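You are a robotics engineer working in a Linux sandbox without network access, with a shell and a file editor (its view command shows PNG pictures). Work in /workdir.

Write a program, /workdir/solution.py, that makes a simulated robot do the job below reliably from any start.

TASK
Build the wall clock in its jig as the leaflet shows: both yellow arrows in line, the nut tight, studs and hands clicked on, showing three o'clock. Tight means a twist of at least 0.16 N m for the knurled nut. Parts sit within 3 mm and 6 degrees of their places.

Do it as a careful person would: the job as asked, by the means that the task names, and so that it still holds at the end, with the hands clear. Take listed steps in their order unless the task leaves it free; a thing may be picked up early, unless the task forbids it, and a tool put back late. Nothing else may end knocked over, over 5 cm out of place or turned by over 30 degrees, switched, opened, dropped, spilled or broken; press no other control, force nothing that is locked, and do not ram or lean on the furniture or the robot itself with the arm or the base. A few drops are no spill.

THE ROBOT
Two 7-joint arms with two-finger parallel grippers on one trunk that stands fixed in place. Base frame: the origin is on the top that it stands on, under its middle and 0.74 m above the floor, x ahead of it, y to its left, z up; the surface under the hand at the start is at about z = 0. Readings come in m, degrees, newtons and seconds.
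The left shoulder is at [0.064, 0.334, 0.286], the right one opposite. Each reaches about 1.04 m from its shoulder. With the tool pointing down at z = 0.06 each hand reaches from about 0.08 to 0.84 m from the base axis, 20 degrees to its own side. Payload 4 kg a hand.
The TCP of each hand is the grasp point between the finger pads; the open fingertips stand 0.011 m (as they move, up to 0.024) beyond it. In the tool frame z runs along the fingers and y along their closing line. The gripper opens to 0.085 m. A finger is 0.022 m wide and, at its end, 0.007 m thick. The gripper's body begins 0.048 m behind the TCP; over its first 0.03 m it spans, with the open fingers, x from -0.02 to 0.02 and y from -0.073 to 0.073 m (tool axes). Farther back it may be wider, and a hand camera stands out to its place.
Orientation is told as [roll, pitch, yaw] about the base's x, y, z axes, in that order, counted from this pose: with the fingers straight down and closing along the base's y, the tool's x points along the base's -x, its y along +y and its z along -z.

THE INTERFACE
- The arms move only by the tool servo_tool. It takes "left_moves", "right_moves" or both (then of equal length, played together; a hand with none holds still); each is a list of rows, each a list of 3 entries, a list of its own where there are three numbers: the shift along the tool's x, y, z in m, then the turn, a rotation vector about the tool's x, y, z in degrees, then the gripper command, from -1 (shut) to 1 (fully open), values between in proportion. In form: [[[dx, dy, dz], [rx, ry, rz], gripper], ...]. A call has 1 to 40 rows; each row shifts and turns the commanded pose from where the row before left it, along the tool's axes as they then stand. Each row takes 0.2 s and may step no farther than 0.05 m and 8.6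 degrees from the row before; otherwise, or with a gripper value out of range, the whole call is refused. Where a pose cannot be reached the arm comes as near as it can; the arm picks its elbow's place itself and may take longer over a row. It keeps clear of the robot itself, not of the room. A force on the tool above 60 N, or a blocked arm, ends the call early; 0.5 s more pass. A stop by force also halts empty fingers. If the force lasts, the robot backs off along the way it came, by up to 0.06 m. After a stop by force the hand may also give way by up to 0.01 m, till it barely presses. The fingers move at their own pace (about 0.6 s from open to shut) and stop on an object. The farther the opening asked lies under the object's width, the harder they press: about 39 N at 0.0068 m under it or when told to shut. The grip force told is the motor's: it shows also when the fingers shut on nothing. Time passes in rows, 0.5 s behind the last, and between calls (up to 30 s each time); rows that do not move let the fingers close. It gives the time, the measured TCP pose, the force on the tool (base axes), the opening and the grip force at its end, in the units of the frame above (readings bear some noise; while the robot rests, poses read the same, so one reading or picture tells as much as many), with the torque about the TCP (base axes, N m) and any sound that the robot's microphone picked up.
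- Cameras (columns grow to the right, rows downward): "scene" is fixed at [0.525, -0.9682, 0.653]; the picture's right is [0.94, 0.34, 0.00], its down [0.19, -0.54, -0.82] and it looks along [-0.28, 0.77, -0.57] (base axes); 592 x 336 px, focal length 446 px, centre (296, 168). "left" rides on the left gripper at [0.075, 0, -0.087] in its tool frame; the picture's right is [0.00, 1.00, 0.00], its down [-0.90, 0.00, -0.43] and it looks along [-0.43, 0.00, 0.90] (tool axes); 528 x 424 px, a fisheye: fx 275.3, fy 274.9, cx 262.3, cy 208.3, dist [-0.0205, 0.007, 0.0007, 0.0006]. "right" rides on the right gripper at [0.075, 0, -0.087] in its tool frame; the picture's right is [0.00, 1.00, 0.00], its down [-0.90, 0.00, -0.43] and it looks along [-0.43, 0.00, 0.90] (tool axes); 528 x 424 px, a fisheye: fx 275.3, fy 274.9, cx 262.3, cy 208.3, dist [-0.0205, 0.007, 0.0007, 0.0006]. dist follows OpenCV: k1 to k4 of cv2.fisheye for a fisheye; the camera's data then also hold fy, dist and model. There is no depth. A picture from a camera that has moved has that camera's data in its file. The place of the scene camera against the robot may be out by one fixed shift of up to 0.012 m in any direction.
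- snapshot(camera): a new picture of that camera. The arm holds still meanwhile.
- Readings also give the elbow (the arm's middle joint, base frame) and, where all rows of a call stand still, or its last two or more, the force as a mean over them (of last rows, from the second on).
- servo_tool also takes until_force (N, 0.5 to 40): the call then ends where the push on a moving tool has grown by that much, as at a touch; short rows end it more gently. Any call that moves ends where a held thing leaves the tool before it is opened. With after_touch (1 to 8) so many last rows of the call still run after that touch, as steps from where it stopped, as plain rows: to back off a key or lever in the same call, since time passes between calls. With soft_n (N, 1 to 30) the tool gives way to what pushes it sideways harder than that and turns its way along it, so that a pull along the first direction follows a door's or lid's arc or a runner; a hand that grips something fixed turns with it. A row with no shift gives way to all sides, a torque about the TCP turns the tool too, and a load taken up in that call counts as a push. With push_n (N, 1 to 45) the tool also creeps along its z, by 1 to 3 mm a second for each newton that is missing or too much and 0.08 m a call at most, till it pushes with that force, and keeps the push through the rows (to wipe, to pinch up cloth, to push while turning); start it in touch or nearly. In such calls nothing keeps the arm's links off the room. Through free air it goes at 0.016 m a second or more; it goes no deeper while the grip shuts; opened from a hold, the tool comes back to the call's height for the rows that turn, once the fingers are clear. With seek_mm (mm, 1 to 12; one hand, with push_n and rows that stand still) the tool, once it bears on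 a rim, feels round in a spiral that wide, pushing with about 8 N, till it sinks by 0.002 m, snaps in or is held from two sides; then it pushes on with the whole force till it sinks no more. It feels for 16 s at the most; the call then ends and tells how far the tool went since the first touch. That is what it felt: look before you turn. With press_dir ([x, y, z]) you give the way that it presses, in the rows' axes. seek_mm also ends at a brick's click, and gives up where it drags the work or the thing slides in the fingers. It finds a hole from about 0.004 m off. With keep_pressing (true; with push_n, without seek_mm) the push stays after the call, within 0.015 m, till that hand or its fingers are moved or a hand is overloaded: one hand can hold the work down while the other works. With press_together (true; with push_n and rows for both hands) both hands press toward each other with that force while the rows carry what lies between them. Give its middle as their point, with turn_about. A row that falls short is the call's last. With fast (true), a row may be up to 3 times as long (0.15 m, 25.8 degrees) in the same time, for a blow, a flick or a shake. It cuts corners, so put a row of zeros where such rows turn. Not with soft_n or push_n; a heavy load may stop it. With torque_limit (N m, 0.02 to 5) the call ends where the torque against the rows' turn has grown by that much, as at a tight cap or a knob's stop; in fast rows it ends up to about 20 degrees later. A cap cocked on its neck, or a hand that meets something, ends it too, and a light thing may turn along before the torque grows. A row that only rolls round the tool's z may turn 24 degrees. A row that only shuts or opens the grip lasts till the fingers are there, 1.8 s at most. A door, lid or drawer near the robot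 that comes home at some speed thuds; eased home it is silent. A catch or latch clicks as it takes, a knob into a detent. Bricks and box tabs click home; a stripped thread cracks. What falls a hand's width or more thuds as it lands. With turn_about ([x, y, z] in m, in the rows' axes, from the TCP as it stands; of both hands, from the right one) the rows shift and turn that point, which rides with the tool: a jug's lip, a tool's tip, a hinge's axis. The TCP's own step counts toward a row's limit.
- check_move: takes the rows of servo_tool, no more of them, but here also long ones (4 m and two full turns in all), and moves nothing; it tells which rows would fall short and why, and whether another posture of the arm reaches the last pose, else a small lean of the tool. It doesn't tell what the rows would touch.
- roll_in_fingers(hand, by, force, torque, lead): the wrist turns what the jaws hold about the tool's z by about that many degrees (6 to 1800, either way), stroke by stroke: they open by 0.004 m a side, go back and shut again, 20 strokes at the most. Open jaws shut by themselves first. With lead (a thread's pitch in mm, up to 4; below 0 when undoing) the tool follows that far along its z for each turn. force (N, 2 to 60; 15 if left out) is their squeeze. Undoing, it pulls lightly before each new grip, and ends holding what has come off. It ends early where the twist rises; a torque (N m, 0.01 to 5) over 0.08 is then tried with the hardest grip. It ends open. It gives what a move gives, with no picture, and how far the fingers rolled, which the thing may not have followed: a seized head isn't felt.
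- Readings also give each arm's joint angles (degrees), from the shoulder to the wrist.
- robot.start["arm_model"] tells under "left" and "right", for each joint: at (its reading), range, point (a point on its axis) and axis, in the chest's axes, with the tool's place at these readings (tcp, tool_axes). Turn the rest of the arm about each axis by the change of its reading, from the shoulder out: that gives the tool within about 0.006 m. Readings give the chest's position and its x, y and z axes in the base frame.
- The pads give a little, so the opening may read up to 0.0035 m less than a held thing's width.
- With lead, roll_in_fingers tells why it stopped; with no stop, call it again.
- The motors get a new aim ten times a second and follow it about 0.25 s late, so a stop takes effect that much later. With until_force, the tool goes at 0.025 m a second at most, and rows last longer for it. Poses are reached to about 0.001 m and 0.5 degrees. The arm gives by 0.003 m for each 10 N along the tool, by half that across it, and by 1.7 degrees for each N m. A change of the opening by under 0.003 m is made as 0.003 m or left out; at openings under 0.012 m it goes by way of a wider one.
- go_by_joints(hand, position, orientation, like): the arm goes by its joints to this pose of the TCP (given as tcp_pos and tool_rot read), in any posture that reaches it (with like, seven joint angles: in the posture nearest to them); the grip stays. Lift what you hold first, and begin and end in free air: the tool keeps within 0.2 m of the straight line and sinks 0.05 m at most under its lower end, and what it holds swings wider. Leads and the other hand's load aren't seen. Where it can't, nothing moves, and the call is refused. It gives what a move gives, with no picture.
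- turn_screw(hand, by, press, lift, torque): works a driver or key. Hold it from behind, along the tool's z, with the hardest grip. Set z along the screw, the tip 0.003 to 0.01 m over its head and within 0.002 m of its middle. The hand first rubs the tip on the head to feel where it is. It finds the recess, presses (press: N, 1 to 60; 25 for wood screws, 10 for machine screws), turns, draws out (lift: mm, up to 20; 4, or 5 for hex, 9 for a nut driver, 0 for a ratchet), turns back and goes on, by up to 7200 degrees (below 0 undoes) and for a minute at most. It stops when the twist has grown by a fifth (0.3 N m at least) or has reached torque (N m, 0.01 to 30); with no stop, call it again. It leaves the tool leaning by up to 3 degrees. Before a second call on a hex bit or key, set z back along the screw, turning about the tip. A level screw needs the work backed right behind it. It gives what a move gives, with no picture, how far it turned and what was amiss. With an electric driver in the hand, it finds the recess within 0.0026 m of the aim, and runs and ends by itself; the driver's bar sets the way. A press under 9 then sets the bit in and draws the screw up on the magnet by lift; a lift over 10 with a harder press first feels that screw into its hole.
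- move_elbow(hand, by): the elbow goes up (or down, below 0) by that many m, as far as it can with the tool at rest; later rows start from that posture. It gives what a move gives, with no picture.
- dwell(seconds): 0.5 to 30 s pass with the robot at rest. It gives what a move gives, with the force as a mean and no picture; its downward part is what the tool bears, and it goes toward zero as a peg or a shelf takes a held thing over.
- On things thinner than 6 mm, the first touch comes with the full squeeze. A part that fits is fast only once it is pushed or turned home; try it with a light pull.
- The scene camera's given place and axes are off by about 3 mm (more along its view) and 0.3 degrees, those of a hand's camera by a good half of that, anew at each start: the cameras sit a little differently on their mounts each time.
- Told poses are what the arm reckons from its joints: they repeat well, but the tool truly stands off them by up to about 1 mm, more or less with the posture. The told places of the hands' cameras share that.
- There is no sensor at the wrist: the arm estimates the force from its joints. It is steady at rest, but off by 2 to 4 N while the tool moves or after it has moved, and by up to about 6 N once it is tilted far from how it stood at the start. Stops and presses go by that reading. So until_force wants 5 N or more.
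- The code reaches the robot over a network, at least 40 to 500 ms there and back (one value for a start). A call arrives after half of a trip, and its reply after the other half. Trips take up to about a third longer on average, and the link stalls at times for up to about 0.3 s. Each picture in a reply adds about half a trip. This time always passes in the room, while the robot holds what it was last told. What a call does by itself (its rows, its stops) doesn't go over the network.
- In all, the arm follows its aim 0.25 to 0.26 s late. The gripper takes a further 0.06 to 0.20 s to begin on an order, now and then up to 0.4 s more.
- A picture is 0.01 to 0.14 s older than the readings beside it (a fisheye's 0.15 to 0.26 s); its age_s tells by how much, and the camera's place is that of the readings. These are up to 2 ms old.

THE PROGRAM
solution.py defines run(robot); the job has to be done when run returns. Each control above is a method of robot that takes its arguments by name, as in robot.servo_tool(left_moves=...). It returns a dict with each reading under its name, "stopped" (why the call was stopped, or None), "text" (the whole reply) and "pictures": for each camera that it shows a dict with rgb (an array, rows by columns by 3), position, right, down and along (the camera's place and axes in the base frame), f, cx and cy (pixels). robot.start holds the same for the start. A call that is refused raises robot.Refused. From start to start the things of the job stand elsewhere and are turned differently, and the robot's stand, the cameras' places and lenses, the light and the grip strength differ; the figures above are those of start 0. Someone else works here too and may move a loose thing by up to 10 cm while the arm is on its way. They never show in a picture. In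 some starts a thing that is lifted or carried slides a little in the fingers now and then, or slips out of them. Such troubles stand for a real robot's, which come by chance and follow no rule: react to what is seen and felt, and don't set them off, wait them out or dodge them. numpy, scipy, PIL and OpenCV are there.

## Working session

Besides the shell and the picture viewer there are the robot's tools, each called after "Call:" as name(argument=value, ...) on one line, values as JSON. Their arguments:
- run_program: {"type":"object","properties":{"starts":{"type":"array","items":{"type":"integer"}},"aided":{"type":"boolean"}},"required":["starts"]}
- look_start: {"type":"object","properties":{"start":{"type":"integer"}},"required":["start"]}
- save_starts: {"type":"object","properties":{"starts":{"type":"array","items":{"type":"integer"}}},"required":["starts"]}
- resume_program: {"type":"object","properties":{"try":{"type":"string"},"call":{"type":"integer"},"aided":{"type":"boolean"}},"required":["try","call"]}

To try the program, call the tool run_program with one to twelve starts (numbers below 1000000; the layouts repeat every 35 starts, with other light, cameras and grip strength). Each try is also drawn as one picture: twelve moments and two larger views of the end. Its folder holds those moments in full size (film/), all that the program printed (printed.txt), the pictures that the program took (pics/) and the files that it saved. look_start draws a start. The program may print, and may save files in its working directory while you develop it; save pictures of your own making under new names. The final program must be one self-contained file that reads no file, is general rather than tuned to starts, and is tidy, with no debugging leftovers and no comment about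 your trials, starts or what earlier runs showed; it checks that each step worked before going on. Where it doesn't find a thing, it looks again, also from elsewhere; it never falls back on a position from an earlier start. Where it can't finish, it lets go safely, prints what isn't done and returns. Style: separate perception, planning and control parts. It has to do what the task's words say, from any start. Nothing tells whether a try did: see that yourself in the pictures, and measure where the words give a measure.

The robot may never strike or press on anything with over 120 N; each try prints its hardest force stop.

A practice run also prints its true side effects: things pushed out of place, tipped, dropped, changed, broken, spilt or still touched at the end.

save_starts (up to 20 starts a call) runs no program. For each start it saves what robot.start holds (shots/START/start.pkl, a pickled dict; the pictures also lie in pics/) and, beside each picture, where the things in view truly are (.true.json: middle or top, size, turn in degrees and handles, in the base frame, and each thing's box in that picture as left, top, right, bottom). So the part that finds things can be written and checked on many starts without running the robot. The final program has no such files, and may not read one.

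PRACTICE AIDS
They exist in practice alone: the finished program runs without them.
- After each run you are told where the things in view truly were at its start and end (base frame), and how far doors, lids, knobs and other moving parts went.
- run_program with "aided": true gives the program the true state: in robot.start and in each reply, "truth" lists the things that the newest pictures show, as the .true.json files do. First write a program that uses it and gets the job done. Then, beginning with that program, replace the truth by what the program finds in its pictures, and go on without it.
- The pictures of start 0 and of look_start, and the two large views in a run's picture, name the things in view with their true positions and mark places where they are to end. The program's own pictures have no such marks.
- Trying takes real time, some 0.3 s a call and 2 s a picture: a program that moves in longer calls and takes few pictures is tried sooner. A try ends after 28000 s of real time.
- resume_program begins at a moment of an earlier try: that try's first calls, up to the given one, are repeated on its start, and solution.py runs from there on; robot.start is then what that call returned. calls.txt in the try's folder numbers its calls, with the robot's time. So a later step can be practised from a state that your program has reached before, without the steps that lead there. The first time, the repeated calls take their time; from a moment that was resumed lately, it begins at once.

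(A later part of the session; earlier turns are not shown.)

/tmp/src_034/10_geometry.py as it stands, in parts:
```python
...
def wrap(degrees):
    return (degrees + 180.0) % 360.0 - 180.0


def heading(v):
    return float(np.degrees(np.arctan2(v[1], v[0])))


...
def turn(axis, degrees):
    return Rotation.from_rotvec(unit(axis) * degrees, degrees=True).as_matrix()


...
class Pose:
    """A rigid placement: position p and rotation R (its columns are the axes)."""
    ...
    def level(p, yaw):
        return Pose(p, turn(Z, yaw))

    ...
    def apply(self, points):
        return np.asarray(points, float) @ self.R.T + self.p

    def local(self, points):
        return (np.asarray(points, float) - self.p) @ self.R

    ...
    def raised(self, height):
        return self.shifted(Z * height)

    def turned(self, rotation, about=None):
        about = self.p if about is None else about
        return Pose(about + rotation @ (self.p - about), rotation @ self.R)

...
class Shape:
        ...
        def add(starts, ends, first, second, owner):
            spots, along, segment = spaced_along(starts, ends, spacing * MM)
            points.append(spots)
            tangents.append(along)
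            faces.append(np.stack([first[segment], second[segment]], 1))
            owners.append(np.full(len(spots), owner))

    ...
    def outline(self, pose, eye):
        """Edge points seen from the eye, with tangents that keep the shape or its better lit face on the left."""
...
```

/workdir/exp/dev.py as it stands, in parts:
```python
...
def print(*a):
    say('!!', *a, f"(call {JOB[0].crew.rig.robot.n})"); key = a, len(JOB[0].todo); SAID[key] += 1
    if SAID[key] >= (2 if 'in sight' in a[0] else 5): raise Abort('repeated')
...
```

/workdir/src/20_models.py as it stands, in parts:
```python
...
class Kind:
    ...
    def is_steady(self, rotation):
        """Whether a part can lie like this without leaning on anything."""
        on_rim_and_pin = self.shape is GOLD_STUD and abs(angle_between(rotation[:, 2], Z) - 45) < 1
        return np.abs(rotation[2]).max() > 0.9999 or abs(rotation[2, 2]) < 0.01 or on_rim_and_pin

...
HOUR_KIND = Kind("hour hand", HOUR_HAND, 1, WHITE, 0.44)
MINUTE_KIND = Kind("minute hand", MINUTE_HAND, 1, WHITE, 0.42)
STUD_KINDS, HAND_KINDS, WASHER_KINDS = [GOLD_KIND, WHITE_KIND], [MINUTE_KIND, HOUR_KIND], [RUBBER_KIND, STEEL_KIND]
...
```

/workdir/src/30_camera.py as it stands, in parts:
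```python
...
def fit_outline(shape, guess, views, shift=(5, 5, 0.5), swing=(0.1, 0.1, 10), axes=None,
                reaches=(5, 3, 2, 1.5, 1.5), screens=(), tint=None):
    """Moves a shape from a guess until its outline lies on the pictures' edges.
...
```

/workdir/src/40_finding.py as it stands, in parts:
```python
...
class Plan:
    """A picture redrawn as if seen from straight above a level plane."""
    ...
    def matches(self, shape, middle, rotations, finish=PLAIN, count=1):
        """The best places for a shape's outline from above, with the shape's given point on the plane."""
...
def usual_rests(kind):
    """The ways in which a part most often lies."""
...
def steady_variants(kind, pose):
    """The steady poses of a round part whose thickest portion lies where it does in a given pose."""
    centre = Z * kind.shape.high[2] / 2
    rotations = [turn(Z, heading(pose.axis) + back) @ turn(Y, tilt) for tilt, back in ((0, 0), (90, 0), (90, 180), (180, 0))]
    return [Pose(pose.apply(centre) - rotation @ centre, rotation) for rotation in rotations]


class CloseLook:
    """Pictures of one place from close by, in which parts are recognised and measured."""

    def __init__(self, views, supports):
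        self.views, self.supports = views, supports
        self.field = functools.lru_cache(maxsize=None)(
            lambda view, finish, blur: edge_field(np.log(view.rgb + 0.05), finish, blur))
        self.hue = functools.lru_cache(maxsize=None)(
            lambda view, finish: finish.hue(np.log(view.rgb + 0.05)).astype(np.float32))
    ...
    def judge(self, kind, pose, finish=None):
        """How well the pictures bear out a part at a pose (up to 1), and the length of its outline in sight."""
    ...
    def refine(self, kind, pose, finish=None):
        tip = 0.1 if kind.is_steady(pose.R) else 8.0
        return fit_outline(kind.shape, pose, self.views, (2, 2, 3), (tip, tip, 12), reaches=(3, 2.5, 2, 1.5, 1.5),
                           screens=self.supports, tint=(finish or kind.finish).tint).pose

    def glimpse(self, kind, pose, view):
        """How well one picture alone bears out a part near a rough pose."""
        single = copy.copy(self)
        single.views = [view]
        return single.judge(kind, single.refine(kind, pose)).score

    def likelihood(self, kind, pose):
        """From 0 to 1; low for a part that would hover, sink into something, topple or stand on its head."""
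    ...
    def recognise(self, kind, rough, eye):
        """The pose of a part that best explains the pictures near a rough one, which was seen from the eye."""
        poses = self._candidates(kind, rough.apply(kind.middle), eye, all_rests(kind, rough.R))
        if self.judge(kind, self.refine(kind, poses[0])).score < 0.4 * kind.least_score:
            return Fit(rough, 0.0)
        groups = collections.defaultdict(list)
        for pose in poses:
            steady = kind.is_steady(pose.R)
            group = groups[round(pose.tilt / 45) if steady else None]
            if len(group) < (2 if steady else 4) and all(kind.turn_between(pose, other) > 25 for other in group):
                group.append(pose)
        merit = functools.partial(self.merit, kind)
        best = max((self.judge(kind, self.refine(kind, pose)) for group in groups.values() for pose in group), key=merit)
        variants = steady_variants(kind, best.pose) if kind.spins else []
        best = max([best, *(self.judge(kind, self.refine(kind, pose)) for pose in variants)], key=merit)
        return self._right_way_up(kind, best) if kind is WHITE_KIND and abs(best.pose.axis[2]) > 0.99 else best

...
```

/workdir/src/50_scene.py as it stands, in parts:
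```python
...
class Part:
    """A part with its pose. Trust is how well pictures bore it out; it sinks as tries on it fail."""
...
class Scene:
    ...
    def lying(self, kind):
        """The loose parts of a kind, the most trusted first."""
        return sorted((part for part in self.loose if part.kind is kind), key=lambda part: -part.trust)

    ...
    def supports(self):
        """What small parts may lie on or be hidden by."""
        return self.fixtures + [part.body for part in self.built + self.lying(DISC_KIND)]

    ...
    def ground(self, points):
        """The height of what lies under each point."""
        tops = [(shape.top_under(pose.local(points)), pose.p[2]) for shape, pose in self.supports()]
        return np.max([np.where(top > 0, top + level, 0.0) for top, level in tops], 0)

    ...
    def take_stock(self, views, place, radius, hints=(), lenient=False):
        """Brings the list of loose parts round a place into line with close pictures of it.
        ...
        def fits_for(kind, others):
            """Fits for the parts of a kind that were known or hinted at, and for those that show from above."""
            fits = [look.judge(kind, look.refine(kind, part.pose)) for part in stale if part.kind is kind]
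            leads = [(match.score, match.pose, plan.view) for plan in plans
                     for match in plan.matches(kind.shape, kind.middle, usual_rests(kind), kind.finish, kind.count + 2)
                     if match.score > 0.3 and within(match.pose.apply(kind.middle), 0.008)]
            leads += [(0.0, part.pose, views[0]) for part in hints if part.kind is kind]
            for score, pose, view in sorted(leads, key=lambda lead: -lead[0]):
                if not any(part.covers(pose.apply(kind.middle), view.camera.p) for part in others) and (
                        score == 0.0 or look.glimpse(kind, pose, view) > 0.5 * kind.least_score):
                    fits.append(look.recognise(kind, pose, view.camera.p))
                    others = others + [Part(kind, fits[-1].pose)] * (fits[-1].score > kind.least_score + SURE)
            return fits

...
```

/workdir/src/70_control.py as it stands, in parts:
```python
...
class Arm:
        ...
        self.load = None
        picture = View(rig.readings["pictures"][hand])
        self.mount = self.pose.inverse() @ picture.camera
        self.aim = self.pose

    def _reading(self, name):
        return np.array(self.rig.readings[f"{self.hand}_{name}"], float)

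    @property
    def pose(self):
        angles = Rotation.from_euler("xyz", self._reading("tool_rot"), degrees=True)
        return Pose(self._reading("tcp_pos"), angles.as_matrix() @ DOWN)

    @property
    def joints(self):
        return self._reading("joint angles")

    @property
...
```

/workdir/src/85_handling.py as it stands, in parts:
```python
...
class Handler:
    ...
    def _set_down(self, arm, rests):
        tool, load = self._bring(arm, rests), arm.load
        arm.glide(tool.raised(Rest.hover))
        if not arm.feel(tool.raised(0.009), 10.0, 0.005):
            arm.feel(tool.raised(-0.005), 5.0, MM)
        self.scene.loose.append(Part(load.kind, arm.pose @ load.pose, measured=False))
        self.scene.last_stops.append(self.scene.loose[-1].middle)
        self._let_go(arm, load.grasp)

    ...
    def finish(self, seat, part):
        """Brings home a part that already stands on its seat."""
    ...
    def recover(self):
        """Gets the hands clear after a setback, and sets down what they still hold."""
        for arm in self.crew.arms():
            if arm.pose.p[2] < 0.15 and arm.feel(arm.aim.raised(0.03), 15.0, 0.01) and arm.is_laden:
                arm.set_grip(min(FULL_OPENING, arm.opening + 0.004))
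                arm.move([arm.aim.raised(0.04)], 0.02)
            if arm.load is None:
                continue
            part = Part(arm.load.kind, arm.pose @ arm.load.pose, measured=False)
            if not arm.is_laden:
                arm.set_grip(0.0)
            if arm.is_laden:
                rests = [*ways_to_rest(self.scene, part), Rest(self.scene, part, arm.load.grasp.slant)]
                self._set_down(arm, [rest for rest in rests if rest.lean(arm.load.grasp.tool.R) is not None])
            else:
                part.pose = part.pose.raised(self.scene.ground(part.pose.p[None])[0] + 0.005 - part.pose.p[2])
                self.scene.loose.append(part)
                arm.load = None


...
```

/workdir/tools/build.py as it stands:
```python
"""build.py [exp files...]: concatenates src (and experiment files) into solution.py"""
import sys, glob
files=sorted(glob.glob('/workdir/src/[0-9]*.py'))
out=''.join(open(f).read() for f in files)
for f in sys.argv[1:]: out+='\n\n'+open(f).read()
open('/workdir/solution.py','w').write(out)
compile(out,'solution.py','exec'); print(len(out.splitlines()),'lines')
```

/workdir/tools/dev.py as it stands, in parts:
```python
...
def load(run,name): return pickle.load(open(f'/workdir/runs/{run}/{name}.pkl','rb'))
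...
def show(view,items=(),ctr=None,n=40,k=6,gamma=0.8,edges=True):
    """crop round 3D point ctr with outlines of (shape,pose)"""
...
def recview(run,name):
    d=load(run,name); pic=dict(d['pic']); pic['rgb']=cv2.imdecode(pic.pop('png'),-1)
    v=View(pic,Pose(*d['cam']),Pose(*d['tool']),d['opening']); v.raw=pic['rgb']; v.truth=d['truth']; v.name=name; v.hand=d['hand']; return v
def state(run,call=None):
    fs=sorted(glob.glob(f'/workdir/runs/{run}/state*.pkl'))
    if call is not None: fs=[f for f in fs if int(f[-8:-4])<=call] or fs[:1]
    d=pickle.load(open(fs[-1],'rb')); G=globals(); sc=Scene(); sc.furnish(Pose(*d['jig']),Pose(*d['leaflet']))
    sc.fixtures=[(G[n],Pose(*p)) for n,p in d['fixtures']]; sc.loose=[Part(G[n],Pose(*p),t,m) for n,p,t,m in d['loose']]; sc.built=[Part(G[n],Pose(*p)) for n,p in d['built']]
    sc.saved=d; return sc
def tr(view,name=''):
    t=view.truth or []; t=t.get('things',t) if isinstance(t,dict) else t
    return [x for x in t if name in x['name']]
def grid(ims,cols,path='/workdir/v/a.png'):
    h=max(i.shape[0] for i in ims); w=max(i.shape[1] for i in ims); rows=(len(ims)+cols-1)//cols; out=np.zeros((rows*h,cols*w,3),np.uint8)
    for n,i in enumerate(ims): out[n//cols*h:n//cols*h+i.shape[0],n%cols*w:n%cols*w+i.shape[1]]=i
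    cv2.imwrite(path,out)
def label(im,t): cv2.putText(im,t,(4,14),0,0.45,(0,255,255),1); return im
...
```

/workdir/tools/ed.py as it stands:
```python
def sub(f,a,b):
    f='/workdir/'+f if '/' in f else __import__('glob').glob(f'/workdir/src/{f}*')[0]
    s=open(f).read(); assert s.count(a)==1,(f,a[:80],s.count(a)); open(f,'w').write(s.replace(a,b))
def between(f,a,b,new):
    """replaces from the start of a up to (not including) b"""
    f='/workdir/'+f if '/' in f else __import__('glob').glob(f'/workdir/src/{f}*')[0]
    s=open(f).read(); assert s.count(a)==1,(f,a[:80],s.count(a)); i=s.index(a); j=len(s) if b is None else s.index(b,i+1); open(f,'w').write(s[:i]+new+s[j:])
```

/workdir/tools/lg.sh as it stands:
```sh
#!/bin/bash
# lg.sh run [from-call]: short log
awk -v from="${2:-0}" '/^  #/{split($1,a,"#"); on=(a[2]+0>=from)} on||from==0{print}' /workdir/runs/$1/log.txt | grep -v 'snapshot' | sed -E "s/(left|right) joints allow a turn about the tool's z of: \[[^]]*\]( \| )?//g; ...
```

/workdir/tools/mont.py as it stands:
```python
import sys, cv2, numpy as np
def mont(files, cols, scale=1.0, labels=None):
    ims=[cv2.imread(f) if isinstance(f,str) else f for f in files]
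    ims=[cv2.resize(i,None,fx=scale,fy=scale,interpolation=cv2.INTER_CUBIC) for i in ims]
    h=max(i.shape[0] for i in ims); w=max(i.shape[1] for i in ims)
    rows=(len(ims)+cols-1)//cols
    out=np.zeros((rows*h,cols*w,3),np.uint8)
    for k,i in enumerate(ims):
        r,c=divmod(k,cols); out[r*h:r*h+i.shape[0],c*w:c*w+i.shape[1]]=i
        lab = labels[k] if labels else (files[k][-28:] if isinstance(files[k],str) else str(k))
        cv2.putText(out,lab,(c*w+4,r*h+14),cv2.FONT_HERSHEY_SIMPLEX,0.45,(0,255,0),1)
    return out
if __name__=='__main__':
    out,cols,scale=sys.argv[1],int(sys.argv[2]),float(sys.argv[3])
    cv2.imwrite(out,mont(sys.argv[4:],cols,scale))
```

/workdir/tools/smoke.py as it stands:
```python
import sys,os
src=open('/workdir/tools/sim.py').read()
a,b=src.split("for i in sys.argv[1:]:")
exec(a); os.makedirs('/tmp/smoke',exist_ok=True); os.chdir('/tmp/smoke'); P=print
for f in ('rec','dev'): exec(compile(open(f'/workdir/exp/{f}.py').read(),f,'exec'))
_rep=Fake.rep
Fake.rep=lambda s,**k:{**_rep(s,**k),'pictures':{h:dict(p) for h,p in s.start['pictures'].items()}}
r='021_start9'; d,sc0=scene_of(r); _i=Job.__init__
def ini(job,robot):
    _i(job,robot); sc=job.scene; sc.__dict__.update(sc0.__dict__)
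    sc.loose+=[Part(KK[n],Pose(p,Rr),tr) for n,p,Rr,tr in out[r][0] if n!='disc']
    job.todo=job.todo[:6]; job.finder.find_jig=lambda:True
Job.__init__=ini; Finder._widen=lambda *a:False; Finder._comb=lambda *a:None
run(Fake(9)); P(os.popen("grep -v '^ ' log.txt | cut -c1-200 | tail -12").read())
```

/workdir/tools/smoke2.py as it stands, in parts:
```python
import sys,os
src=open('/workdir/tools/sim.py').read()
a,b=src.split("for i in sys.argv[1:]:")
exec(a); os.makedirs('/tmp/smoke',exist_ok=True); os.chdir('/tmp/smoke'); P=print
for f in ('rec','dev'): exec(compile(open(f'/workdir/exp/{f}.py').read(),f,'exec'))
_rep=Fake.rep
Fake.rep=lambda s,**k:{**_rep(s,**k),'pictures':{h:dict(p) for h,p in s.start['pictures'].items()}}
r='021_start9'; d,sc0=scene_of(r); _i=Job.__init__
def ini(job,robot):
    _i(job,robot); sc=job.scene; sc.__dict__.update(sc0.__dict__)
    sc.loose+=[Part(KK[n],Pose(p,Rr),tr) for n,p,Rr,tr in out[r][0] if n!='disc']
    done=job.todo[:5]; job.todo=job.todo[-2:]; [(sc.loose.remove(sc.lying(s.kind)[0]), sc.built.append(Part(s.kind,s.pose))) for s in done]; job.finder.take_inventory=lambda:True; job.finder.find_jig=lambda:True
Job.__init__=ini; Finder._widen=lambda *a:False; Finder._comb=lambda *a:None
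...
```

View /workdir/v/a.png

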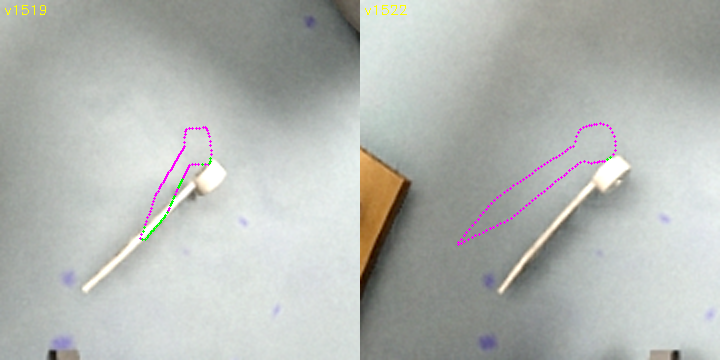

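```bash
cd /workdir && sed -n 205,268p src/65_grasps.py; sh tools/lg.sh 035_start189 1481 200 | head -50
```

```text
        table = cv2.convexHull(np.vstack(standing)[:, :2].astype(np.float32))
        ticks = np.arange(-0.45, 0.45, 0.02)
        spots = np.stack(np.meshgrid(ticks, ticks, [0.0]), -1).reshape(-1, 3) + scene.jig.p
        spots = spots[[cv2.pointPolygonTest(table, tuple(spot[:2]), False) > 0 for spot in spots]]
        stays = self.tilt is not None and self.part.pose.tilt - self.tilt > 20 and self.part.middle[2] < 0.02
        spots = np.vstack([here, spots]) if stays else spots[apart(spots, here) > 0.04]
        room = np.min([shape.distance(pose.local(spots + Z * height)) for height in (0.005, 0.055)
                       for shape, pose in scene.bodies(but=self.part)[1:]], 0) - self.part.kind.radius
        free = (room > 0.008) & (apart(spots, scene.jig.p) > JIG_SHADOW + 0.03) & (spots[:, 0] > 0.1)
        cost = apart(spots, here) + 0.5 * apart(spots, scene.jig.p) + 15 * np.maximum(0.0, 0.03 - room)
        cost += 0.06 * sum(apart(spots, spot) < 0.04 for spot in scene.last_stops[-6:]) * (self.tilt is None)
        chosen = []
        for spot in spots[free][np.argsort(cost[free])]:
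            if len(chosen) < 8 and all(apart(spot, other) > 0.06 for other in chosen):
                chosen.append(spot)
        return chosen

    def _up(self, axes):
        """The direction in the part's frame that is to point up."""
        if self.tilt is None:
            return self.now_up
        return turn(np.cross(Z, -axes[:, 2]) + 1e-9 * X, self.tilt) @ Z

    def lean(self, axes):
        up = self._up(axes)
        lean = angle_between(up, -axes[:, 2])
        return lean if lean <= MAX_LEAN and abs(angle_between(up, axes[:, 1]) - 90) <= MAX_INCLINE else None

    def tools(self, grasp):
        kind, up = self.part.kind, self._up(grasp.tool.R)
        lowest = min((kind.shape.vertices() @ up).min(), (grasp.pad_corners() @ up).min() - 1.5 * MM)
        pose = Pose(np.zeros(3), shortest_turn(up, Z))
        pose = pose.shifted(-pose.apply(kind.middle) * [1.0, 1.0, 0.0] - Z * lowest)
        return [[Pose.level(spot, spin) @ pose @ grasp.tool for spin in range(0, 360, 20)] for spot in self.spots]


def ways_to_rest(scene, part):
    """How a part can be brought nearer to standing free and upright, the best way first."""
    tilts = [0, 90] if part.kind in STUD_KINDS else [0, TOPPLING, 90]
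    return [Rest(scene, part, tilt) for tilt in [*(t for t in tilts if t == 0 or t < part.pose.tilt - 20), None]]


class Transfer(typing.NamedTuple):
    """Which arm takes a part with which grasp, from which posture, by what way out, and to what goal."""
    part: Part
    grasp: Grasp
    way_out: np.ndarray
    goal: typing.Union[Seat, Rest]
    arm: "Arm"
    posture: np.ndarray
    cost: float


class Stroke(typing.NamedTuple):
    """Where the tool is set, how it then moves, its opening, and how far (m) it presses down meanwhile."""
    start: Pose
    way: np.ndarray
    opening: float = 0.0
    press: float = 0.0


class GraspPlanner:
    """Chooses how a part is taken, so that it can be put where it is to go."""

 #1481 {'until_force': 15.0} t=2924.6 l n=4 p=[287.7 -92.9 172.9] r=[-0.2, 0.0, 134.5] F=[-0.2, -1.1, -2.7] w=0.024 g=0.0 
 TEXT stops so far: 1, the hardest at 60 N
== minute hand t=2925 call 1481
> move minute hand@[ -17.7 -174.5 11.4] tilt 28 yaw -89.6 tr 0.67 -> minute hand left cost 1.5 slant 0 spare 6.0 w 14.0
 #1482 {} t=2926.0 l n=1 p=[287.6 -92.9 172.7] r=[-0.2, -0.1, 134.5] F=[-0.2, -1.1, -2.6] w=0.0272 g=0.1 
 TEXT stops so far: 1, the hardest at 60 N
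 #1483 {} t=2928.2 l n=8 p=[ 374.1 -222.6 78. ] r=[-10.4, 25.7, 135.3] F=[0.7, 0.2, -2.5] w=0.0272 g=0.1 
 TEXT stops so far: 1, the hardest at 60 N
 #1484 dwell {'seconds': 0.5} t=2929.3 
 TEXT stops so far: 1, the hardest at 60 N
> confirm v1485 True minute hand@[ -18. -174.1 11.4] tilt 28 yaw -91.5 tr 0.67 cpu 0.3
 #1486 {} t=2930.5 l n=1 p=[ 373.3 -221.6 78.4] r=[-10.4, 25.9, 133.7] F=[-0.6, -1.6, -2.4] w=0.0272 g=0.0 
 TEXT stops so far: 1, the hardest at 60 N
 #1487 {'until_force': 8.0} t=2934.1 l n=15 p=[ 392.6 -229.3 38.9] r=[-10.4, 25.9, 133.7] F=[1.7, 0.8, -1.3] w=0.0272 g=0.0 
 TEXT stops so far: 1, the hardest at 60 N
 #1488 {'until_force': 6.0} t=2935.9 l n=6 p=[ 392.4 -229.5 36.9] r=[-10.3, 26.0, 133.7] F=[0.1, 2.4, 1.7] w=0.0272 g=0.1 
 TEXT stops so far: 1, the hardest at 60 N
 #1489 {} t=2937.1 l n=1 p=[ 392.5 -229.1 35.1] r=[-10.9, 26.1, 133.5] F=[1.2, 0.7, 0.5] w=0.0068 g=32.9 
 TEXT stops so far: 1, the hardest at 60 N
 #1490 {} t=2938.1 l n=1 p=[ 392.3 -229.4 36.1] r=[-10.9, 26.2, 133.5] F=[1.4, 1.0, -0.1] w=0.0256 g=0.1 
 TEXT stops so far: 1, the hardest at 60 N
 #1491 {} t=2939.2 l n=2 p=[ 372.8 -221.1 78.2] r=[-10.9, 26.2, 133.5] F=[0.3, 0.1, -1.2] w=0.0256 g=0.1 
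 TEXT stops so far: 1, the hardest at 60 N
!! Setback: the fingers missed the minute hand. (call 1491)
 #1492 {'until_force': 15.0} t=2941.0 l n=4 p=[ 373. -220.8 108.2] r=[-10.9, 26.2, 133.5] F=[0.3, 0.2, -2.0] w=0.0256 g=0.0 
 TEXT stops so far: 1, the hardest at 60 N
== minute hand t=2941 call 1492
 #1493 {} t=2943.2 l n=6 p=[ 347.9 -263.9 115.1] r=[-0.1, 0.0, 133.4] F=[1.0, 2.2, -0.6] w=0.0256 g=0.1 
 TEXT stops so far: 1, the hardest at 60 N
 #1494 dwell {'seconds': 0.5} t=2944.3 
 TEXT stops so far: 1, the hardest at 60 N
 #1496 {} t=2945.8 l n=4 p=[ 434.6 -180.9 115.4] r=[0.1, 0.1, 133.3] F=[-0.1, -1.7, 0.1] w=0.0256 g=0.1 
 TEXT stops so far: 1, the hardest at 60 N
 #1497 dwell {'seconds': 0.5} t=2946.9 
 TEXT stops so far: 1, the hardest at 60 N
> stock ['v1495', 'v1498'] at [ -19.3 -199.1 27.4]: ['minu 0.67'] minute hand@[ -23.7 -172.4 21.4] tilt 90 yaw -86.7 tr 0.41 cpu 6.4
> move minute hand@[ -23.7 -172.4 21.4] tilt 90 yaw -86.7 tr 0.41 -> rest 55 right cost 4.7 slant 90 spare 6.0 w 7.0
 #1499 {} t=2957.4 r n=1 p=[ 246.6 -328.3 625.6] r=[17.6, -23.5, -38.5] F=[1.6, -0.7, 0.2] w=0.0188 g=0.0 
 TEXT stops so far: 1, the hardest at 60 N
 #1500 go_by_joints {} t=2960.2 l n=0 p=[498.1 117. 461.6] r=[-2.9, 14.7, 166.2] F=[0.7, 0.6, -2.4] w=0.0256 g=0.1 
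 TEXT stops so far: 1, the hardest at 60 N
 #1501 go_by_joints {} t=2962.8 l n=0 p=[246.6 329. 626.2] r=[10.5, 27.2, -158.0] F=[2.6, 1.0, -1.7] w=0.0256 g=0.1 
 TEXT stops so far: 1, the hardest at 60 N
 #1502 {} t=2968.0 r n=19 p=[ 430. -258.2 65.9] r=[0.1, 44.9, -41.6] F=[3.2, -0.9, -0.5] w=0.0188 g=0.0 
 TEXT stops so far: 1, the hardest at 60 N
 #1503 dwell {'seconds': 0.5} t=2969.1 
 TEXT stops so far: 1, the hardest at 60 N
> confirm v1504 True minute hand@[ -21.4 -172. 21.4] tilt 90 yaw -88.3 tr 0.41 cpu 0.3
 #1505 {} t=2970.3 r n=1 p=[ 430.7 -257.9 65.6] r=[0.1, 44.9, -43.1] F=[2.0, 0.2, -0.4] w=0.0188 g=0.0 
 TEXT stops so far: 1, the hardest at 60 N
```

```bash
cd /workdir && cat > /tmp/e.py <<'EOF'
exec(open('/workdir/tools/ed.py').read())
sub('65','''        """The direction in the part's frame that is to point up."""
        if self.tilt is None:
            return self.now_up
        return turn(np.cross(Z, -axes[:, 2]) + 1e-9 * X, self.tilt) @ Z''','''        """The direction in the part's frame that is to point up; a clock hand's blade is kept level."""
        if self.tilt is None:
            return self.now_up
        hinge = np.cross(Z, -axes[:, 2]) * (X if self.part.kind in HAND_KINDS else 1.0)
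        return turn(hinge + 1e-9 * X, self.tilt) @ Z''')
sub('50','''    @property
    def base(self):''','''    def note_dropped(self, kind, pose):
        """Notes that a part has left a hand at a pose, and must have come to lie somewhere below it."""
        middle = pose.apply(kind.middle)
        fall = max(0.0, middle[2] - self.ground(middle[None])[0] - 0.009)
        self.loose.append(Part(kind, pose.raised(-fall), measured=False))

    @property
    def base(self):''')
sub('85','''        self.scene.loose.append(Part(load.kind, arm.pose @ load.pose, measured=False))
''','''        self.scene.note_dropped(load.kind, arm.pose @ load.pose)
''')
sub('85','''            part = Part(arm.load.kind, arm.pose @ arm.load.pose, measured=False)
            if not arm.is_laden:''','''            part = Part(arm.load.kind, arm.pose @ arm.load.pose)
            if not arm.is_laden:''')
sub('85','''                part.pose = part.pose.raised(self.scene.ground(part.pose.p[None])[0] + 0.005 - part.pose.p[2])
                self.scene.loose.append(part)
''','''                self.scene.note_dropped(part.kind, part.pose)
''')
EOF
python3 /tmp/e.py; cat > /tmp/w3.py <<'EOF'
exec(open('/workdir/tools/dev.py').read())
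r='035_start189'; sc=state(r,1516); vs=[recview(r,n) for n in ('v1519','v1522')]
p=sc.lying(MINUTE_KIND)[0]; sc.loose.remove(p); sc.note_dropped(p.kind,p.pose); p=sc.loose[-1]
sc.take_stock(vs,p.middle,0.05,[p]); print([(q.kind.name,np.round(sc.jig.local(q.middle)*1000),round(q.pose.tilt),round(q.trust,2)) for q in sc.loose])
EOF
OMP_NUM_THREADS=1 python3 /tmp/w3.py;  grep -v '^ ' runs/035_start190/log.txt | awk '/== hour/{f=1} f' | cut -c1-190 | head -36; grep -n "middle" src/20_models.py
```

```text
[]
== hour hand t=1926 call 903
> move hour hand@[ -45.1 -171.4   11.4] tilt 22 yaw -90.8 tr 0.71 -> hour hand left cost 1.6 slant 0 spare 6.0 w 14.0
> confirm v0909 True hour hand@[ -45.3 -172.3   11.4] tilt 22 yaw -90.4 tr 0.71 cpu 0.2
> load v0917 hour hand score 0.37 shift [-0.4  0.3 -0. ] turn [ 0.  -0.3 -5.2]
> refit v0917 True disc@[-0.4 -0.9 52.1] tilt 0 yaw -2.3 tr 1.00 cpu 0.3
> refit v0927 True disc@[-0.4 -1.3 52.1] tilt 0 yaw -1.2 tr 1.00 cpu 0.3
> onseat ['v0927'] hour hand score 0.01 off [-0.   0.2 16.1] yaw -0.5 cpu 0.4
> onseat ['v0930', 'v0933'] hour hand score 0.01 off [ 0.  -0.1 13.5] yaw -0.5 cpu 0.7
> onseat ['v0930'] hour hand score 0.00 off [-0.3  0.2  0.3] yaw 0.9 cpu 0.4
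> onseat ['v0933'] hour hand score 0.03 off [0.  0.3 8.7] yaw -1.0 cpu 0.4
> onseat ['v0936', 'v0939'] hour hand score 0.07 off [-0.2  0.4  8.3] yaw -1.5 cpu 0.7
> onseat ['v0936'] hour hand score 0.03 off [ 0.   0.2 10. ] yaw -0.7 cpu 0.4
> onseat ['v0939'] hour hand score 0.03 off [-0.1  0.2  5.6] yaw -2.4 cpu 0.3
!! Setback: the hour hand doesn't show on its seat. (call 939)
== hour hand t=2012 call 939
> stock ['v0942', 'v0945'] at [  1.  -21.   82.3]: ['hour 1.00']  cpu 4.4
> search hour hand missing 1 spared 0
> stock ['v0954', 'v0957'] at [ -3.4 -30.   72. ]: ['hour 0.36']  cpu 5.8
> stock ['v0960', 'v0963'] at [-27.3 -87.9  72. ]: ['hour 0.32']  cpu 2.5
> stock ['v0966', 'v0969'] at [26.  16.2 72. ]: ['hour 0.26']  cpu 2.8
> stock ['v0972', 'v0975'] at [ 48.5 -52.6  72. ]: ['hour 0.23']  cpu 2.8
> stock ['v0978', 'v0981'] at [ -0.6 -94.5  72. ]: ['hour 0.22']  cpu 2.2
> stock ['v0984', 'v0987'] at [-54.9 -50.7  72. ]: ['hour 0.20']  cpu 3.6
> stock ['v1029', 'v1032'] at [  4.7 -93.1  72. ]: ['hour 0.33']  cpu 2.2
> stock ['v1035', 'v1038'] at [  17.3 -204.6   12.2]: ['hour 0.31'] minute hand@[  -5.1 -157.8   14.4] tilt 41 yaw -86.9 tr 0.72 cpu 9.3
> stock ['v1041', 'v1044'] at [-31.1 -36.7  72. ]: ['hour 0.30']  cpu 5.8
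> stock ['v1047', 'v1050'] at [  17.2 -236.2   12.2]: ['hour 0.29'] minute hand@[  -5.1 -157.8   14.4] tilt 41 yaw -86.9 tr 0.72 cpu 2.1
> stock ['v1053', 'v1056'] at [-389.4   46.5   12.1]: ['hour 0.27']  cpu 2.0
> stock ['v1059', 'v1062'] at [-384.2   77.    12.1]: ['hour 0.25']  cpu 2.3
> stock ['v1065', 'v1068'] at [75. 32. 12.]: []  cpu 0.9
> stock ['v1071', 'v1074'] at [-62.   0.  12.]: []  cpu 0.8
> stock ['v1077', 'v1080'] at [-35. -62.  12.]: []  cpu 0.8
> stock ['v1083', 'v1086'] at [ 20. -62.  12.]: []  cpu 0.7
> stock ['v1089', 'v1092'] at [ 75. -32.  12.]: []  cpu 0.8
> stock ['v1127', 'v1130'] at [  15.2 -162.1   12.1]: ['hour 0.49'] minute hand@[  -5.3 -157.7   14.4] tilt 40 yaw -86.9 tr 0.72 cpu 8.2
> stock ['v1153', 'v1156'] at [   6.2 -134.    12.1]: ['hour 0.45'] minute hand@[  -5.3 -157.7   14.4] tilt 40 yaw -86.9 tr 0.72 cpu 2.2
126:        self.middle = (shape.low + np.minimum(shape.high, [1.0, 1.0, MOVEMENT_HEIGHT * MM])) / 2
127:        self.radius = float(np.linalg.norm(shape.vertices() - self.middle, axis=1).max())
137:        return pose @ Pose(2 * self.middle, turn(X, 180))
```

```bash
cd /workdir && sed -n 75,175p src/20_models.py
```

```text
def ramp(value, nil, full):
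    return np.clip((value - nil) / (full - nil), 0.0, 1.0)


def whiteness(colour):
    return colour.min(-1)


def redness(colour):
    return 0.4 * (colour[..., 0] - colour[..., 1])


def relative_chroma(colour):
    """How colourful each spot is beside its surroundings, whose light a grey thing throws back."""
    chroma = colour.max(-1) - colour.min(-1)
    return chroma / np.maximum(0.7, cv2.blur(chroma, (41, 41)))


def is_white(colour):
    return ramp(relative_chroma(colour), 0.85, 0.6)


def is_steel(colour):
    return ramp(relative_chroma(colour), 0.96, 0.82)


def is_brass(colour):
    return ramp(colour @ [-1.0, 2.0, -1.0], 0.25, 0.45) * ramp(colour @ [1.0, -1.0, 0.0], -0.2, 0.0)


def is_red(colour):
    return ramp(colour @ [1.0, -1.0, 0.0], 0.55, 0.85) * ramp(colour @ [0.0, 1.0, -1.0], -0.4, -0.1)


class Finish(typing.NamedTuple):
    """How a surface looks. In a picture (log of r, g, b), the tint rises toward it and the hue is 1 on it."""
    tint: typing.Callable = None
    hue: typing.Callable = None


PLAIN, METAL, WHITE = Finish(), Finish(None, is_steel), Finish(whiteness, is_white)
BRASS, RED = Finish(None, is_brass), Finish(redness, is_red)


class Kind:
    """A sort of part; least_score is how well pictures must bear it out."""

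    def __init__(self, name, shape, count, finish, least_score, spins=False, two_sided=False):
        self.name, self.shape, self.count, self.finish, self.least_score = name, shape, count, finish, least_score
        self.spins, self.two_sided = spins, two_sided
        self.middle = (shape.low + np.minimum(shape.high, [1.0, 1.0, MOVEMENT_HEIGHT * MM])) / 2
        self.radius = float(np.linalg.norm(shape.vertices() - self.middle, axis=1).max())
        self.feet = np.vstack([shape.points, shape.points * [0.6, 0.6, 1.0]])

    def is_steady(self, rotation):
        """Whether a part can lie like this without leaning on anything."""
        on_rim_and_pin = self.shape is GOLD_STUD and abs(angle_between(rotation[:, 2], Z) - 45) < 1
        return np.abs(rotation[2]).max() > 0.9999 or abs(rotation[2, 2]) < 0.01 or on_rim_and_pin

    def turned_over(self, pose):
        """The pose in which a round part fills much the same room with its faces swapped."""
        return pose @ Pose(2 * self.middle, turn(X, 180))

    def turn_between(self, pose, other):
        """The angle between two poses, as far as it shows on such a part."""
        angle = angle_between(pose.axis, other.axis) if self.spins else pose.gap(other)[1]
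        return min(angle, 180.0 - angle) if self.two_sided else angle


MOVEMENT_KIND = Kind("movement", MOVEMENT, 1, PLAIN, 0.38)
DISC_KIND = Kind("disc", DISC, 1, PLAIN, 0.55)
RUBBER_KIND = Kind("rubber washer", RUBBER_WASHER, 1, RED, 0.42, spins=True, two_sided=True)
STEEL_KIND = Kind("steel washer", STEEL_WASHER, 1, METAL, 0.41, spins=True, two_sided=True)
NUT_KIND = Kind("knurled nut", NUT, 1, BRASS, 0.33, spins=True, two_sided=True)
GOLD_KIND = Kind("gold stud", GOLD_STUD, 4, BRASS, 0.27, spins=True)
WHITE_KIND = Kind("white stud", WHITE_STUD, 8, WHITE, 0.28, spins=True)
HOUR_KIND = Kind("hour hand", HOUR_HAND, 1, WHITE, 0.44)
MINUTE_KIND = Kind("minute hand", MINUTE_HAND, 1, WHITE, 0.42)
STUD_KINDS, HAND_KINDS, WASHER_KINDS = [GOLD_KIND, WHITE_KIND], [MINUTE_KIND, HOUR_KIND], [RUBBER_KIND, STEEL_KIND]
SMALL_KINDS = [MOVEMENT_KIND, *HAND_KINDS, NUT_KIND, *WASHER_KINDS, *STUD_KINDS]

# The robot's hand, in its tool frame.
DOWN = np.diag([-1.0, 1.0, -1.0])
FULL_OPENING = 0.085
PAD_HALF_WIDTH = 0.011
MOUNT = Pose([0.075, 0, -0.0873], orthonormal(np.array([[0, 1, 0], [-0.903, 0, -0.4297], [-0.4297, 0, 0.903]]).T))
FISHEYE_FIELD = 1.02
CLEAR_EDGE = 0.15


def fingertip(opening):
    """How far the fingertips stand beyond the TCP."""
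    return float(np.interp(opening / MM, [0, 12, 20, 30, 45, 60, 72, 85], [23.8, 24.1, 24.0, 23.3, 21.5, 18.8, 15.4, 10.9])) * MM


def finger_solids(opening, inner=0.0, outer=0.0):
    """Pads, their backs and the knuckles, grown toward each other and sideways by so many mm."""
    gap, tip = opening / 2 / MM, fingertip(opening) / MM
    solids = []
    for side in (-1, 1):
```

```bash
cd /workdir && cat > /tmp/w3.py <<'EOF'
exec(open('/workdir/tools/dev.py').read())
ims=[]
for r,c,names,K,nm in (('035_start189',1516,('v1519','v1522'),MINUTE_KIND,'minute'),('035_start190',939,('v0942','v0945'),HOUR_KIND,'hour hand'),('035_start190',939,('v0954','v0957'),HOUR_KIND,'hour hand')):
    sc=state(r,c); vs=[recview(r,n) for n in names]; t=tr(vs[0],nm)[0]; print(t['centre'],t['yaw'],t['tilt'])
    look=CloseLook(vs,sc.supports()); best=[]
    for back in (0,90,180,270):
      for roll in (90,-90):
        for pitch in (0,4,8):
          R=turn(Z,t['yaw']+back)@turn(Y,pitch)@turn(X,roll); P=Pose(np.array(t['centre'])-R@K.middle,R)
          P=fit_outline(K.shape,P,vs,(3,3,3),(5,5,8),reaches=(6,4,3,2,1.5,1.5),tint=K.finish.tint).pose
          f=look.judge(K,P); best.append((f.score,back,roll,pitch,P,look.likelihood(K,P),K.is_steady(P.R)))
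    best.sort(key=lambda b:-b[0])
    for b in best[:3]: print(np.round(b[0],2),b[1:4],np.round(sc.jig.local(b[4].apply(K.middle))*1000),np.round(b[4].R[2],2),np.round(b[5],2),b[6])
    P=best[0][4]; ims+=[label(show(v,[(K.shape,P,K.finish.tint)],P.apply(K.middle),n=70,k=2),v.name) for v in vs]
    place=P.apply(K.middle)+Z*0.004
    for v in vs:
        ms=Plan(v,place,0.095,sc.room[1:]).matches(K.shape,K.middle,usual_rests(K),K.finish,3)
        print('  leads',[(round(m.score,2),np.round((m.pose.apply(K.middle)-P.apply(K.middle))*1000).tolist(),round(m.pose.tilt),round(wrap(heading(m.pose.R[:,0])-heading(P.R[:,0]))),round(look.glimpse(K,m.pose,v),2),round(look.recognise(K,m.pose,v.camera.p).score,2)) for m in ms[:2]])
grid(ims,2)
EOF
OMP_NUM_THREADS=1 python3 /tmp/w3.py
```

```text
[0.223, -0.228, 0.005] 31.0 90
0.46 (0, -90, 4) [-141.  -49.    7.] [-0.07 -1.    0.01] 0.43 False
0.46 (0, -90, 8) [-141.  -49.    7.] [-0.07 -1.    0.01] 0.79 True
0.46 (0, -90, 0) [-141.  -49.    7.] [-0.06 -1.    0.02] 0.46 False
  leads [(0.34, [13.0, 7.0, 4.0], 90, 179, 0.06, 0.42), (0.33, [3.0, -5.0, 4.0], 90, -1, 0.15, 0.42)]
  leads [(0.28, [77.0, 58.0, 4.0], 0, 137, 0.0, 0.0), (0.26, [62.0, 61.0, 4.0], 0, -43, 0.0, 0.0)]
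[0.34, -0.141, 0.075] -62.0 106
0.46 (0, -90, 8) [  2. -20.  76.] [-0.34 -0.89 -0.3 ] 0.88 False
0.46 (0, -90, 4) [  2. -20.  76.] [-0.33 -0.89 -0.3 ] 0.88 False
0.44 (0, -90, 0) [  2. -20.  76.] [-0.31 -0.91 -0.29] 0.88 False
  leads [(0.41, [12.0, 10.0, 4.0], 0, -11, 0.17, 0.11), (0.39, [36.0, -4.0, 4.0], 0, -131, 0.06, 0.0)]
  leads [(0.43, [-2.0, 1.0, 4.0], 0, -5, 0.42, 0.38), (0.42, [64.0, -35.0, 4.0], 0, 115, 0.22, 0.3)]
[0.34, -0.141, 0.075] -62.0 106
0.65 (0, -90, 8) [  3. -20.  75.] [-0.33 -0.92 -0.21] 0.86 False
0.65 (0, -90, 4) [  3. -20.  75.] [-0.33 -0.92 -0.21] 0.86 False
0.64 (0, -90, 0) [  3. -20.  75.] [-0.33 -0.92 -0.21] 0.85 False
  leads [(0.54, [-3.0, -1.0, 4.0], 0, -10, 0.37, 0.46), (0.43, [1.0, -13.0, 4.0], 0, 170, 0.17, 0.38)]
  leads [(0.36, [7.0, -44.0, 4.0], 0, -172, 0.05, 0.0), (0.35, [-65.0, 41.0, 4.0], 0, 98, 0.14, 0.28)]
```

```bash
cd /workdir && cp -r src /tmp/src_bak1 && cat > /tmp/e.py <<'EOF'
exec(open('/workdir/tools/ed.py').read())
sub('40','''        tip = 0.1 if kind.is_steady(pose.R) else 8.0
''','''        tip = 0.1 if kind.is_steady(pose.R) and not (kind in HAND_KINDS and 45 < pose.tilt < 135) else 8.0
''')
sub('40','''        variants = steady_variants(kind, best.pose) if kind.spins else []
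''','''        variants = steady_variants(kind, best.pose) if kind.spins else rolled_variants(kind, best.pose)
''')
sub('40','''class CloseLook:''','''def rolled_variants(kind, pose):
    """The poses of a clock hand that differ by a turn about its blade, which hardly changes its outline."""
    return [pose.turned(turn(pose.R[:, 0], roll), pose.apply(kind.middle))
            for roll in (range(0, 360, 30) if kind in HAND_KINDS else ())]


class CloseLook:''')
sub('50','''            leads += [(0.0, part.pose, views[0]) for part in hints if part.kind is kind]
''','''            leads += [(0.0, part.pose, views[0]) for part in hints if part.kind is kind]
            faint = kind in HAND_KINDS and any(part.kind is kind for part in hints)
''')
sub('50','''                        score == 0.0 or look.glimpse''','''                        score == 0.0 or faint or look.glimpse''')
EOF
python3 /tmp/e.py; cat > /tmp/w3.py <<'EOF'
exec(open('/workdir/tools/dev.py').read())
for r,c,names,K,nm in (('035_start189',1516,('v1519','v1522'),MINUTE_KIND,'minute'),('035_start189',1492,('v1495','v1498'),MINUTE_KIND,'minute'),('035_start190',939,('v0942','v0945'),HOUR_KIND,'hour hand'),('035_start190',939,('v0954','v0957'),HOUR_KIND,'hour hand')):
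    sc=state(r,c); vs=[recview(r,n) for n in names]; t=tr(vs[0],nm)[0]; print(np.round(sc.jig.local(np.array(t['centre']))*1000),wrap(t['yaw']-sc.jig.yaw),t['tilt'])
    p=sc.lying(K)[0]; sc.loose.remove(p); sc.note_dropped(p.kind,p.pose); p=sc.loose[-1]; t0=time.time()
    sc.take_stock(vs,p.middle,0.05,[p]); print('   ',[(q.kind.name,np.round(sc.jig.local(q.middle)*1000),round(q.pose.tilt),round(wrap(heading(q.pose.R[:,0])-sc.jig.yaw)),np.round(q.pose.R[2],2),round(q.trust,2)) for q in sc.lying(K)],round(time.time()-t0,1))
EOF
OMP_NUM_THREADS=1 python3 /tmp/w3.py
```

```text
[-141.  -49.    5.] -14.125703154222265 90
    [('minute hand', array([-141.,  -49.,    5.]), 89, -14, array([-0.07, -1.  ,  0.02]), np.float64(0.38))] 11.1
[ -17. -197.   24.] 90.87429684577774 90
    [('minute hand', array([ -18., -198.,   24.]), 98, -88, array([ 0.29, -0.95, -0.13]), np.float64(0.66))] 12.7
[  3. -21.  75.] -107.06666102576355 106
    [('hour hand', array([  2., -20.,  75.]), 108, -107, array([-0.36, -0.88, -0.31]), np.float64(0.46))] 8.2
[  3. -21.  75.] -107.06666102576355 106
    [('hour hand', array([  2., -20.,  75.]), 110, -107, array([-0.35, -0.87, -0.34]), np.float64(0.68))] 6.0
```

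```bash
cd /workdir && cat > /tmp/w4.py <<'EOF'
exec(open('/workdir/tools/dev.py').read())
import re
for r in sorted(glob.glob('/workdir/runs/035_start*'))[int(sys.argv[1])::2]:
    r=r.split('/')[-1]
    if not glob.glob(f'/workdir/runs/{r}/state*.pkl'): continue
    sc=state(r,0); done=set()
    for l in open(f'/workdir/runs/{r}/log.txt'):
        if l.startswith('> inventory'): break
        m=re.match(r"> stock (\[.*?\]) at \[(.*?)\]: \['(minu|hour)",l)
        if not m: continue
        vs=[recview(r,n) for n in eval(m[1])]
        for K,nm in ((MINUTE_KIND,'minute hand'),(HOUR_KIND,'hour hand')):
            if K in done or nm+'@' not in l or not sc.lying(K): continue
            done.add(K); old=sc.lying(K)[0]; t=[x for x in tr(vs[0],nm) if x['name']==nm]
            look=CloseLook(vs,sc.supports()); f=look.recognise(K,Pose.level(old.middle-turn(Z,heading(old.pose.R[:,0]))@K.middle,heading(old.pose.R[:,0])),vs[0].camera.p)
            print(r[-3:],nm[:4],'true tilt',t and t[0].get('tilt'),'old',np.round(old.pose.R[2],2),round(old.pose.tilt),'new',np.round(f.pose.R[2],2),round(f.pose.tilt),'d',np.round((f.pose.p-old.pose.p)*1000,1),round(f.score,2),flush=True)
EOF
(OMP_NUM_THREADS=1 python3 /tmp/w4.py 0 > /tmp/w0.txt 2>&1 &) ; OMP_NUM_THREADS=1 python3 /tmp/w4.py 1; sleep 5; cat /tmp/w0.txt
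```

```text
189 minu true tilt 23 old [0.4  0.08 0.91] 24 new [0.39 0.03 0.92] 23 d [0.4 0.1 0.9] 0.77
189 hour true tilt 0 old [0. 0. 1.] 0 new [0. 0. 1.] 0 d [-0.   0.   0.4] 0.71
191 minu true tilt 15 old [0.26 0.05 0.96] 15 new [ 0.26 -0.03  0.97] 15 d [-0.1 -0.1 -0. ] 0.8
191 hour true tilt 23 old [0.39 0.02 0.92] 23 new [0.39 0.03 0.92] 23 d [0.  0.  0.7] 0.8
197 minu true tilt 11 old [-0.18  0.08  0.98] 11 new [-0.19  0.17  0.97] 15 d [0.2 0.7 1.7] 0.8
197 hour true tilt 0 old [ 0.01 -0.05  1.  ] 3 new [-0.   -0.06  1.  ] 3 d [ 0.  -0.   0.3] 0.78
200 minu true tilt 0 old [0. 0. 1.] 0 new [0. 0. 1.] 0 d [ 0.1 -0.1 -0. ] 0.79
200 hour true tilt 0 old [0. 0. 1.] 0 new [0. 0. 1.] 0 d [ 0. -0. -0.] 0.76
203 minu true tilt 0 old [0.   0.01 1.  ] 0 new [ 0. -0.  1.] 0 d [-0.3  0.3  1.3] 0.81
203 hour true tilt 0 old [0. 0. 1.] 0 new [0. 0. 1.] 0 d [-0. -0.  0.] 0.76
205 minu true tilt 0 old [0. 0. 1.] 0 new [ 0. -0.  1.] 0 d [-0.2 -0.1  1.6] 0.7
205 hour true tilt 0 old [0. 0. 1.] 0 new [0. 0. 1.] 0 d [0. 0. 0.] 0.76
188 minu true tilt 0 old [0. 0. 1.] 0 new [0.   0.01 1.  ] 1 d [ 0. -0.  1.] 0.82
188 hour true tilt 0 old [ 0. -0.  1.] 0 new [0. 0. 1.] 0 d [ 0. -0. -0.] 0.78
190 minu true tilt 42 old [ 0.14 -0.63  0.76] 41 new [ 0.14 -0.6   0.79] 38 d [-0.1  0.2 -0.7] 0.76
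190 hour true tilt 21 old [0.37 0.08 0.92] 22 new [0.37 0.1  0.92] 23 d [0.1 0.  0.3] 0.73
194 minu true tilt 0 old [-0.  0.  1.] 0 new [0. 0. 1.] 0 d [ 0.2 -0.2  1.3] 0.75
194 hour true tilt 0 old [0. 0. 1.] 0 new [0. 0. 1.] 0 d [-0. -0. -0.] 0.71
199 minu true tilt 0 old [ 0.   -0.01  1.  ] 1 new [ 0. -0.  1.] 0 d [ 0.1 -0.1  0.6] 0.8
199 hour true tilt 0 old [0. 0. 1.] 0 new [0. 0. 1.] 0 d [ 0.  -0.   0.3] 0.79
202 minu true tilt 0 old [0. 0. 1.] 0 new [0. 0. 1.] 0 d [ 0.1 -0.1  0.5] 0.81
202 hour true tilt 22 old [0.39 0.07 0.92] 23 new [ 0.39 -0.04  0.92] 23 d [-0.4 -0.1 -0. ] 0.77
204 minu true tilt 20 old [0.36 0.03 0.93] 21 new [0.36 0.03 0.93] 21 d [ 0.  -0.   0.5] 0.77
204 hour true tilt 0 old [0. 0. 1.] 0 new [0. 0. 1.] 0 d [ 0.  -0.  -0.1] 0.69
```

```bash
cd /workdir && sed -i 's/^TIME_CAP = .*/TIME_CAP = 3600/' exp/dev.py && python3 tools/build.py exp/rec.py exp/dev.py && (OMP_NUM_THREADS=1 timeout 300 python3 tools/smoke2.py 2>&1 | tail -2 &) ; OMP_NUM_THREADS=1 timeout 500 python3 tools/smoke.py 2>&1 | tail -2; python3 -m pyflakes solution.py 2>/dev/null | head
```

```text
3205 lines
!! END 103.45499999999998 cpu 2.114319606 MB 106

!! END 510.75728554208644 cpu 16.128480482 MB 112
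```

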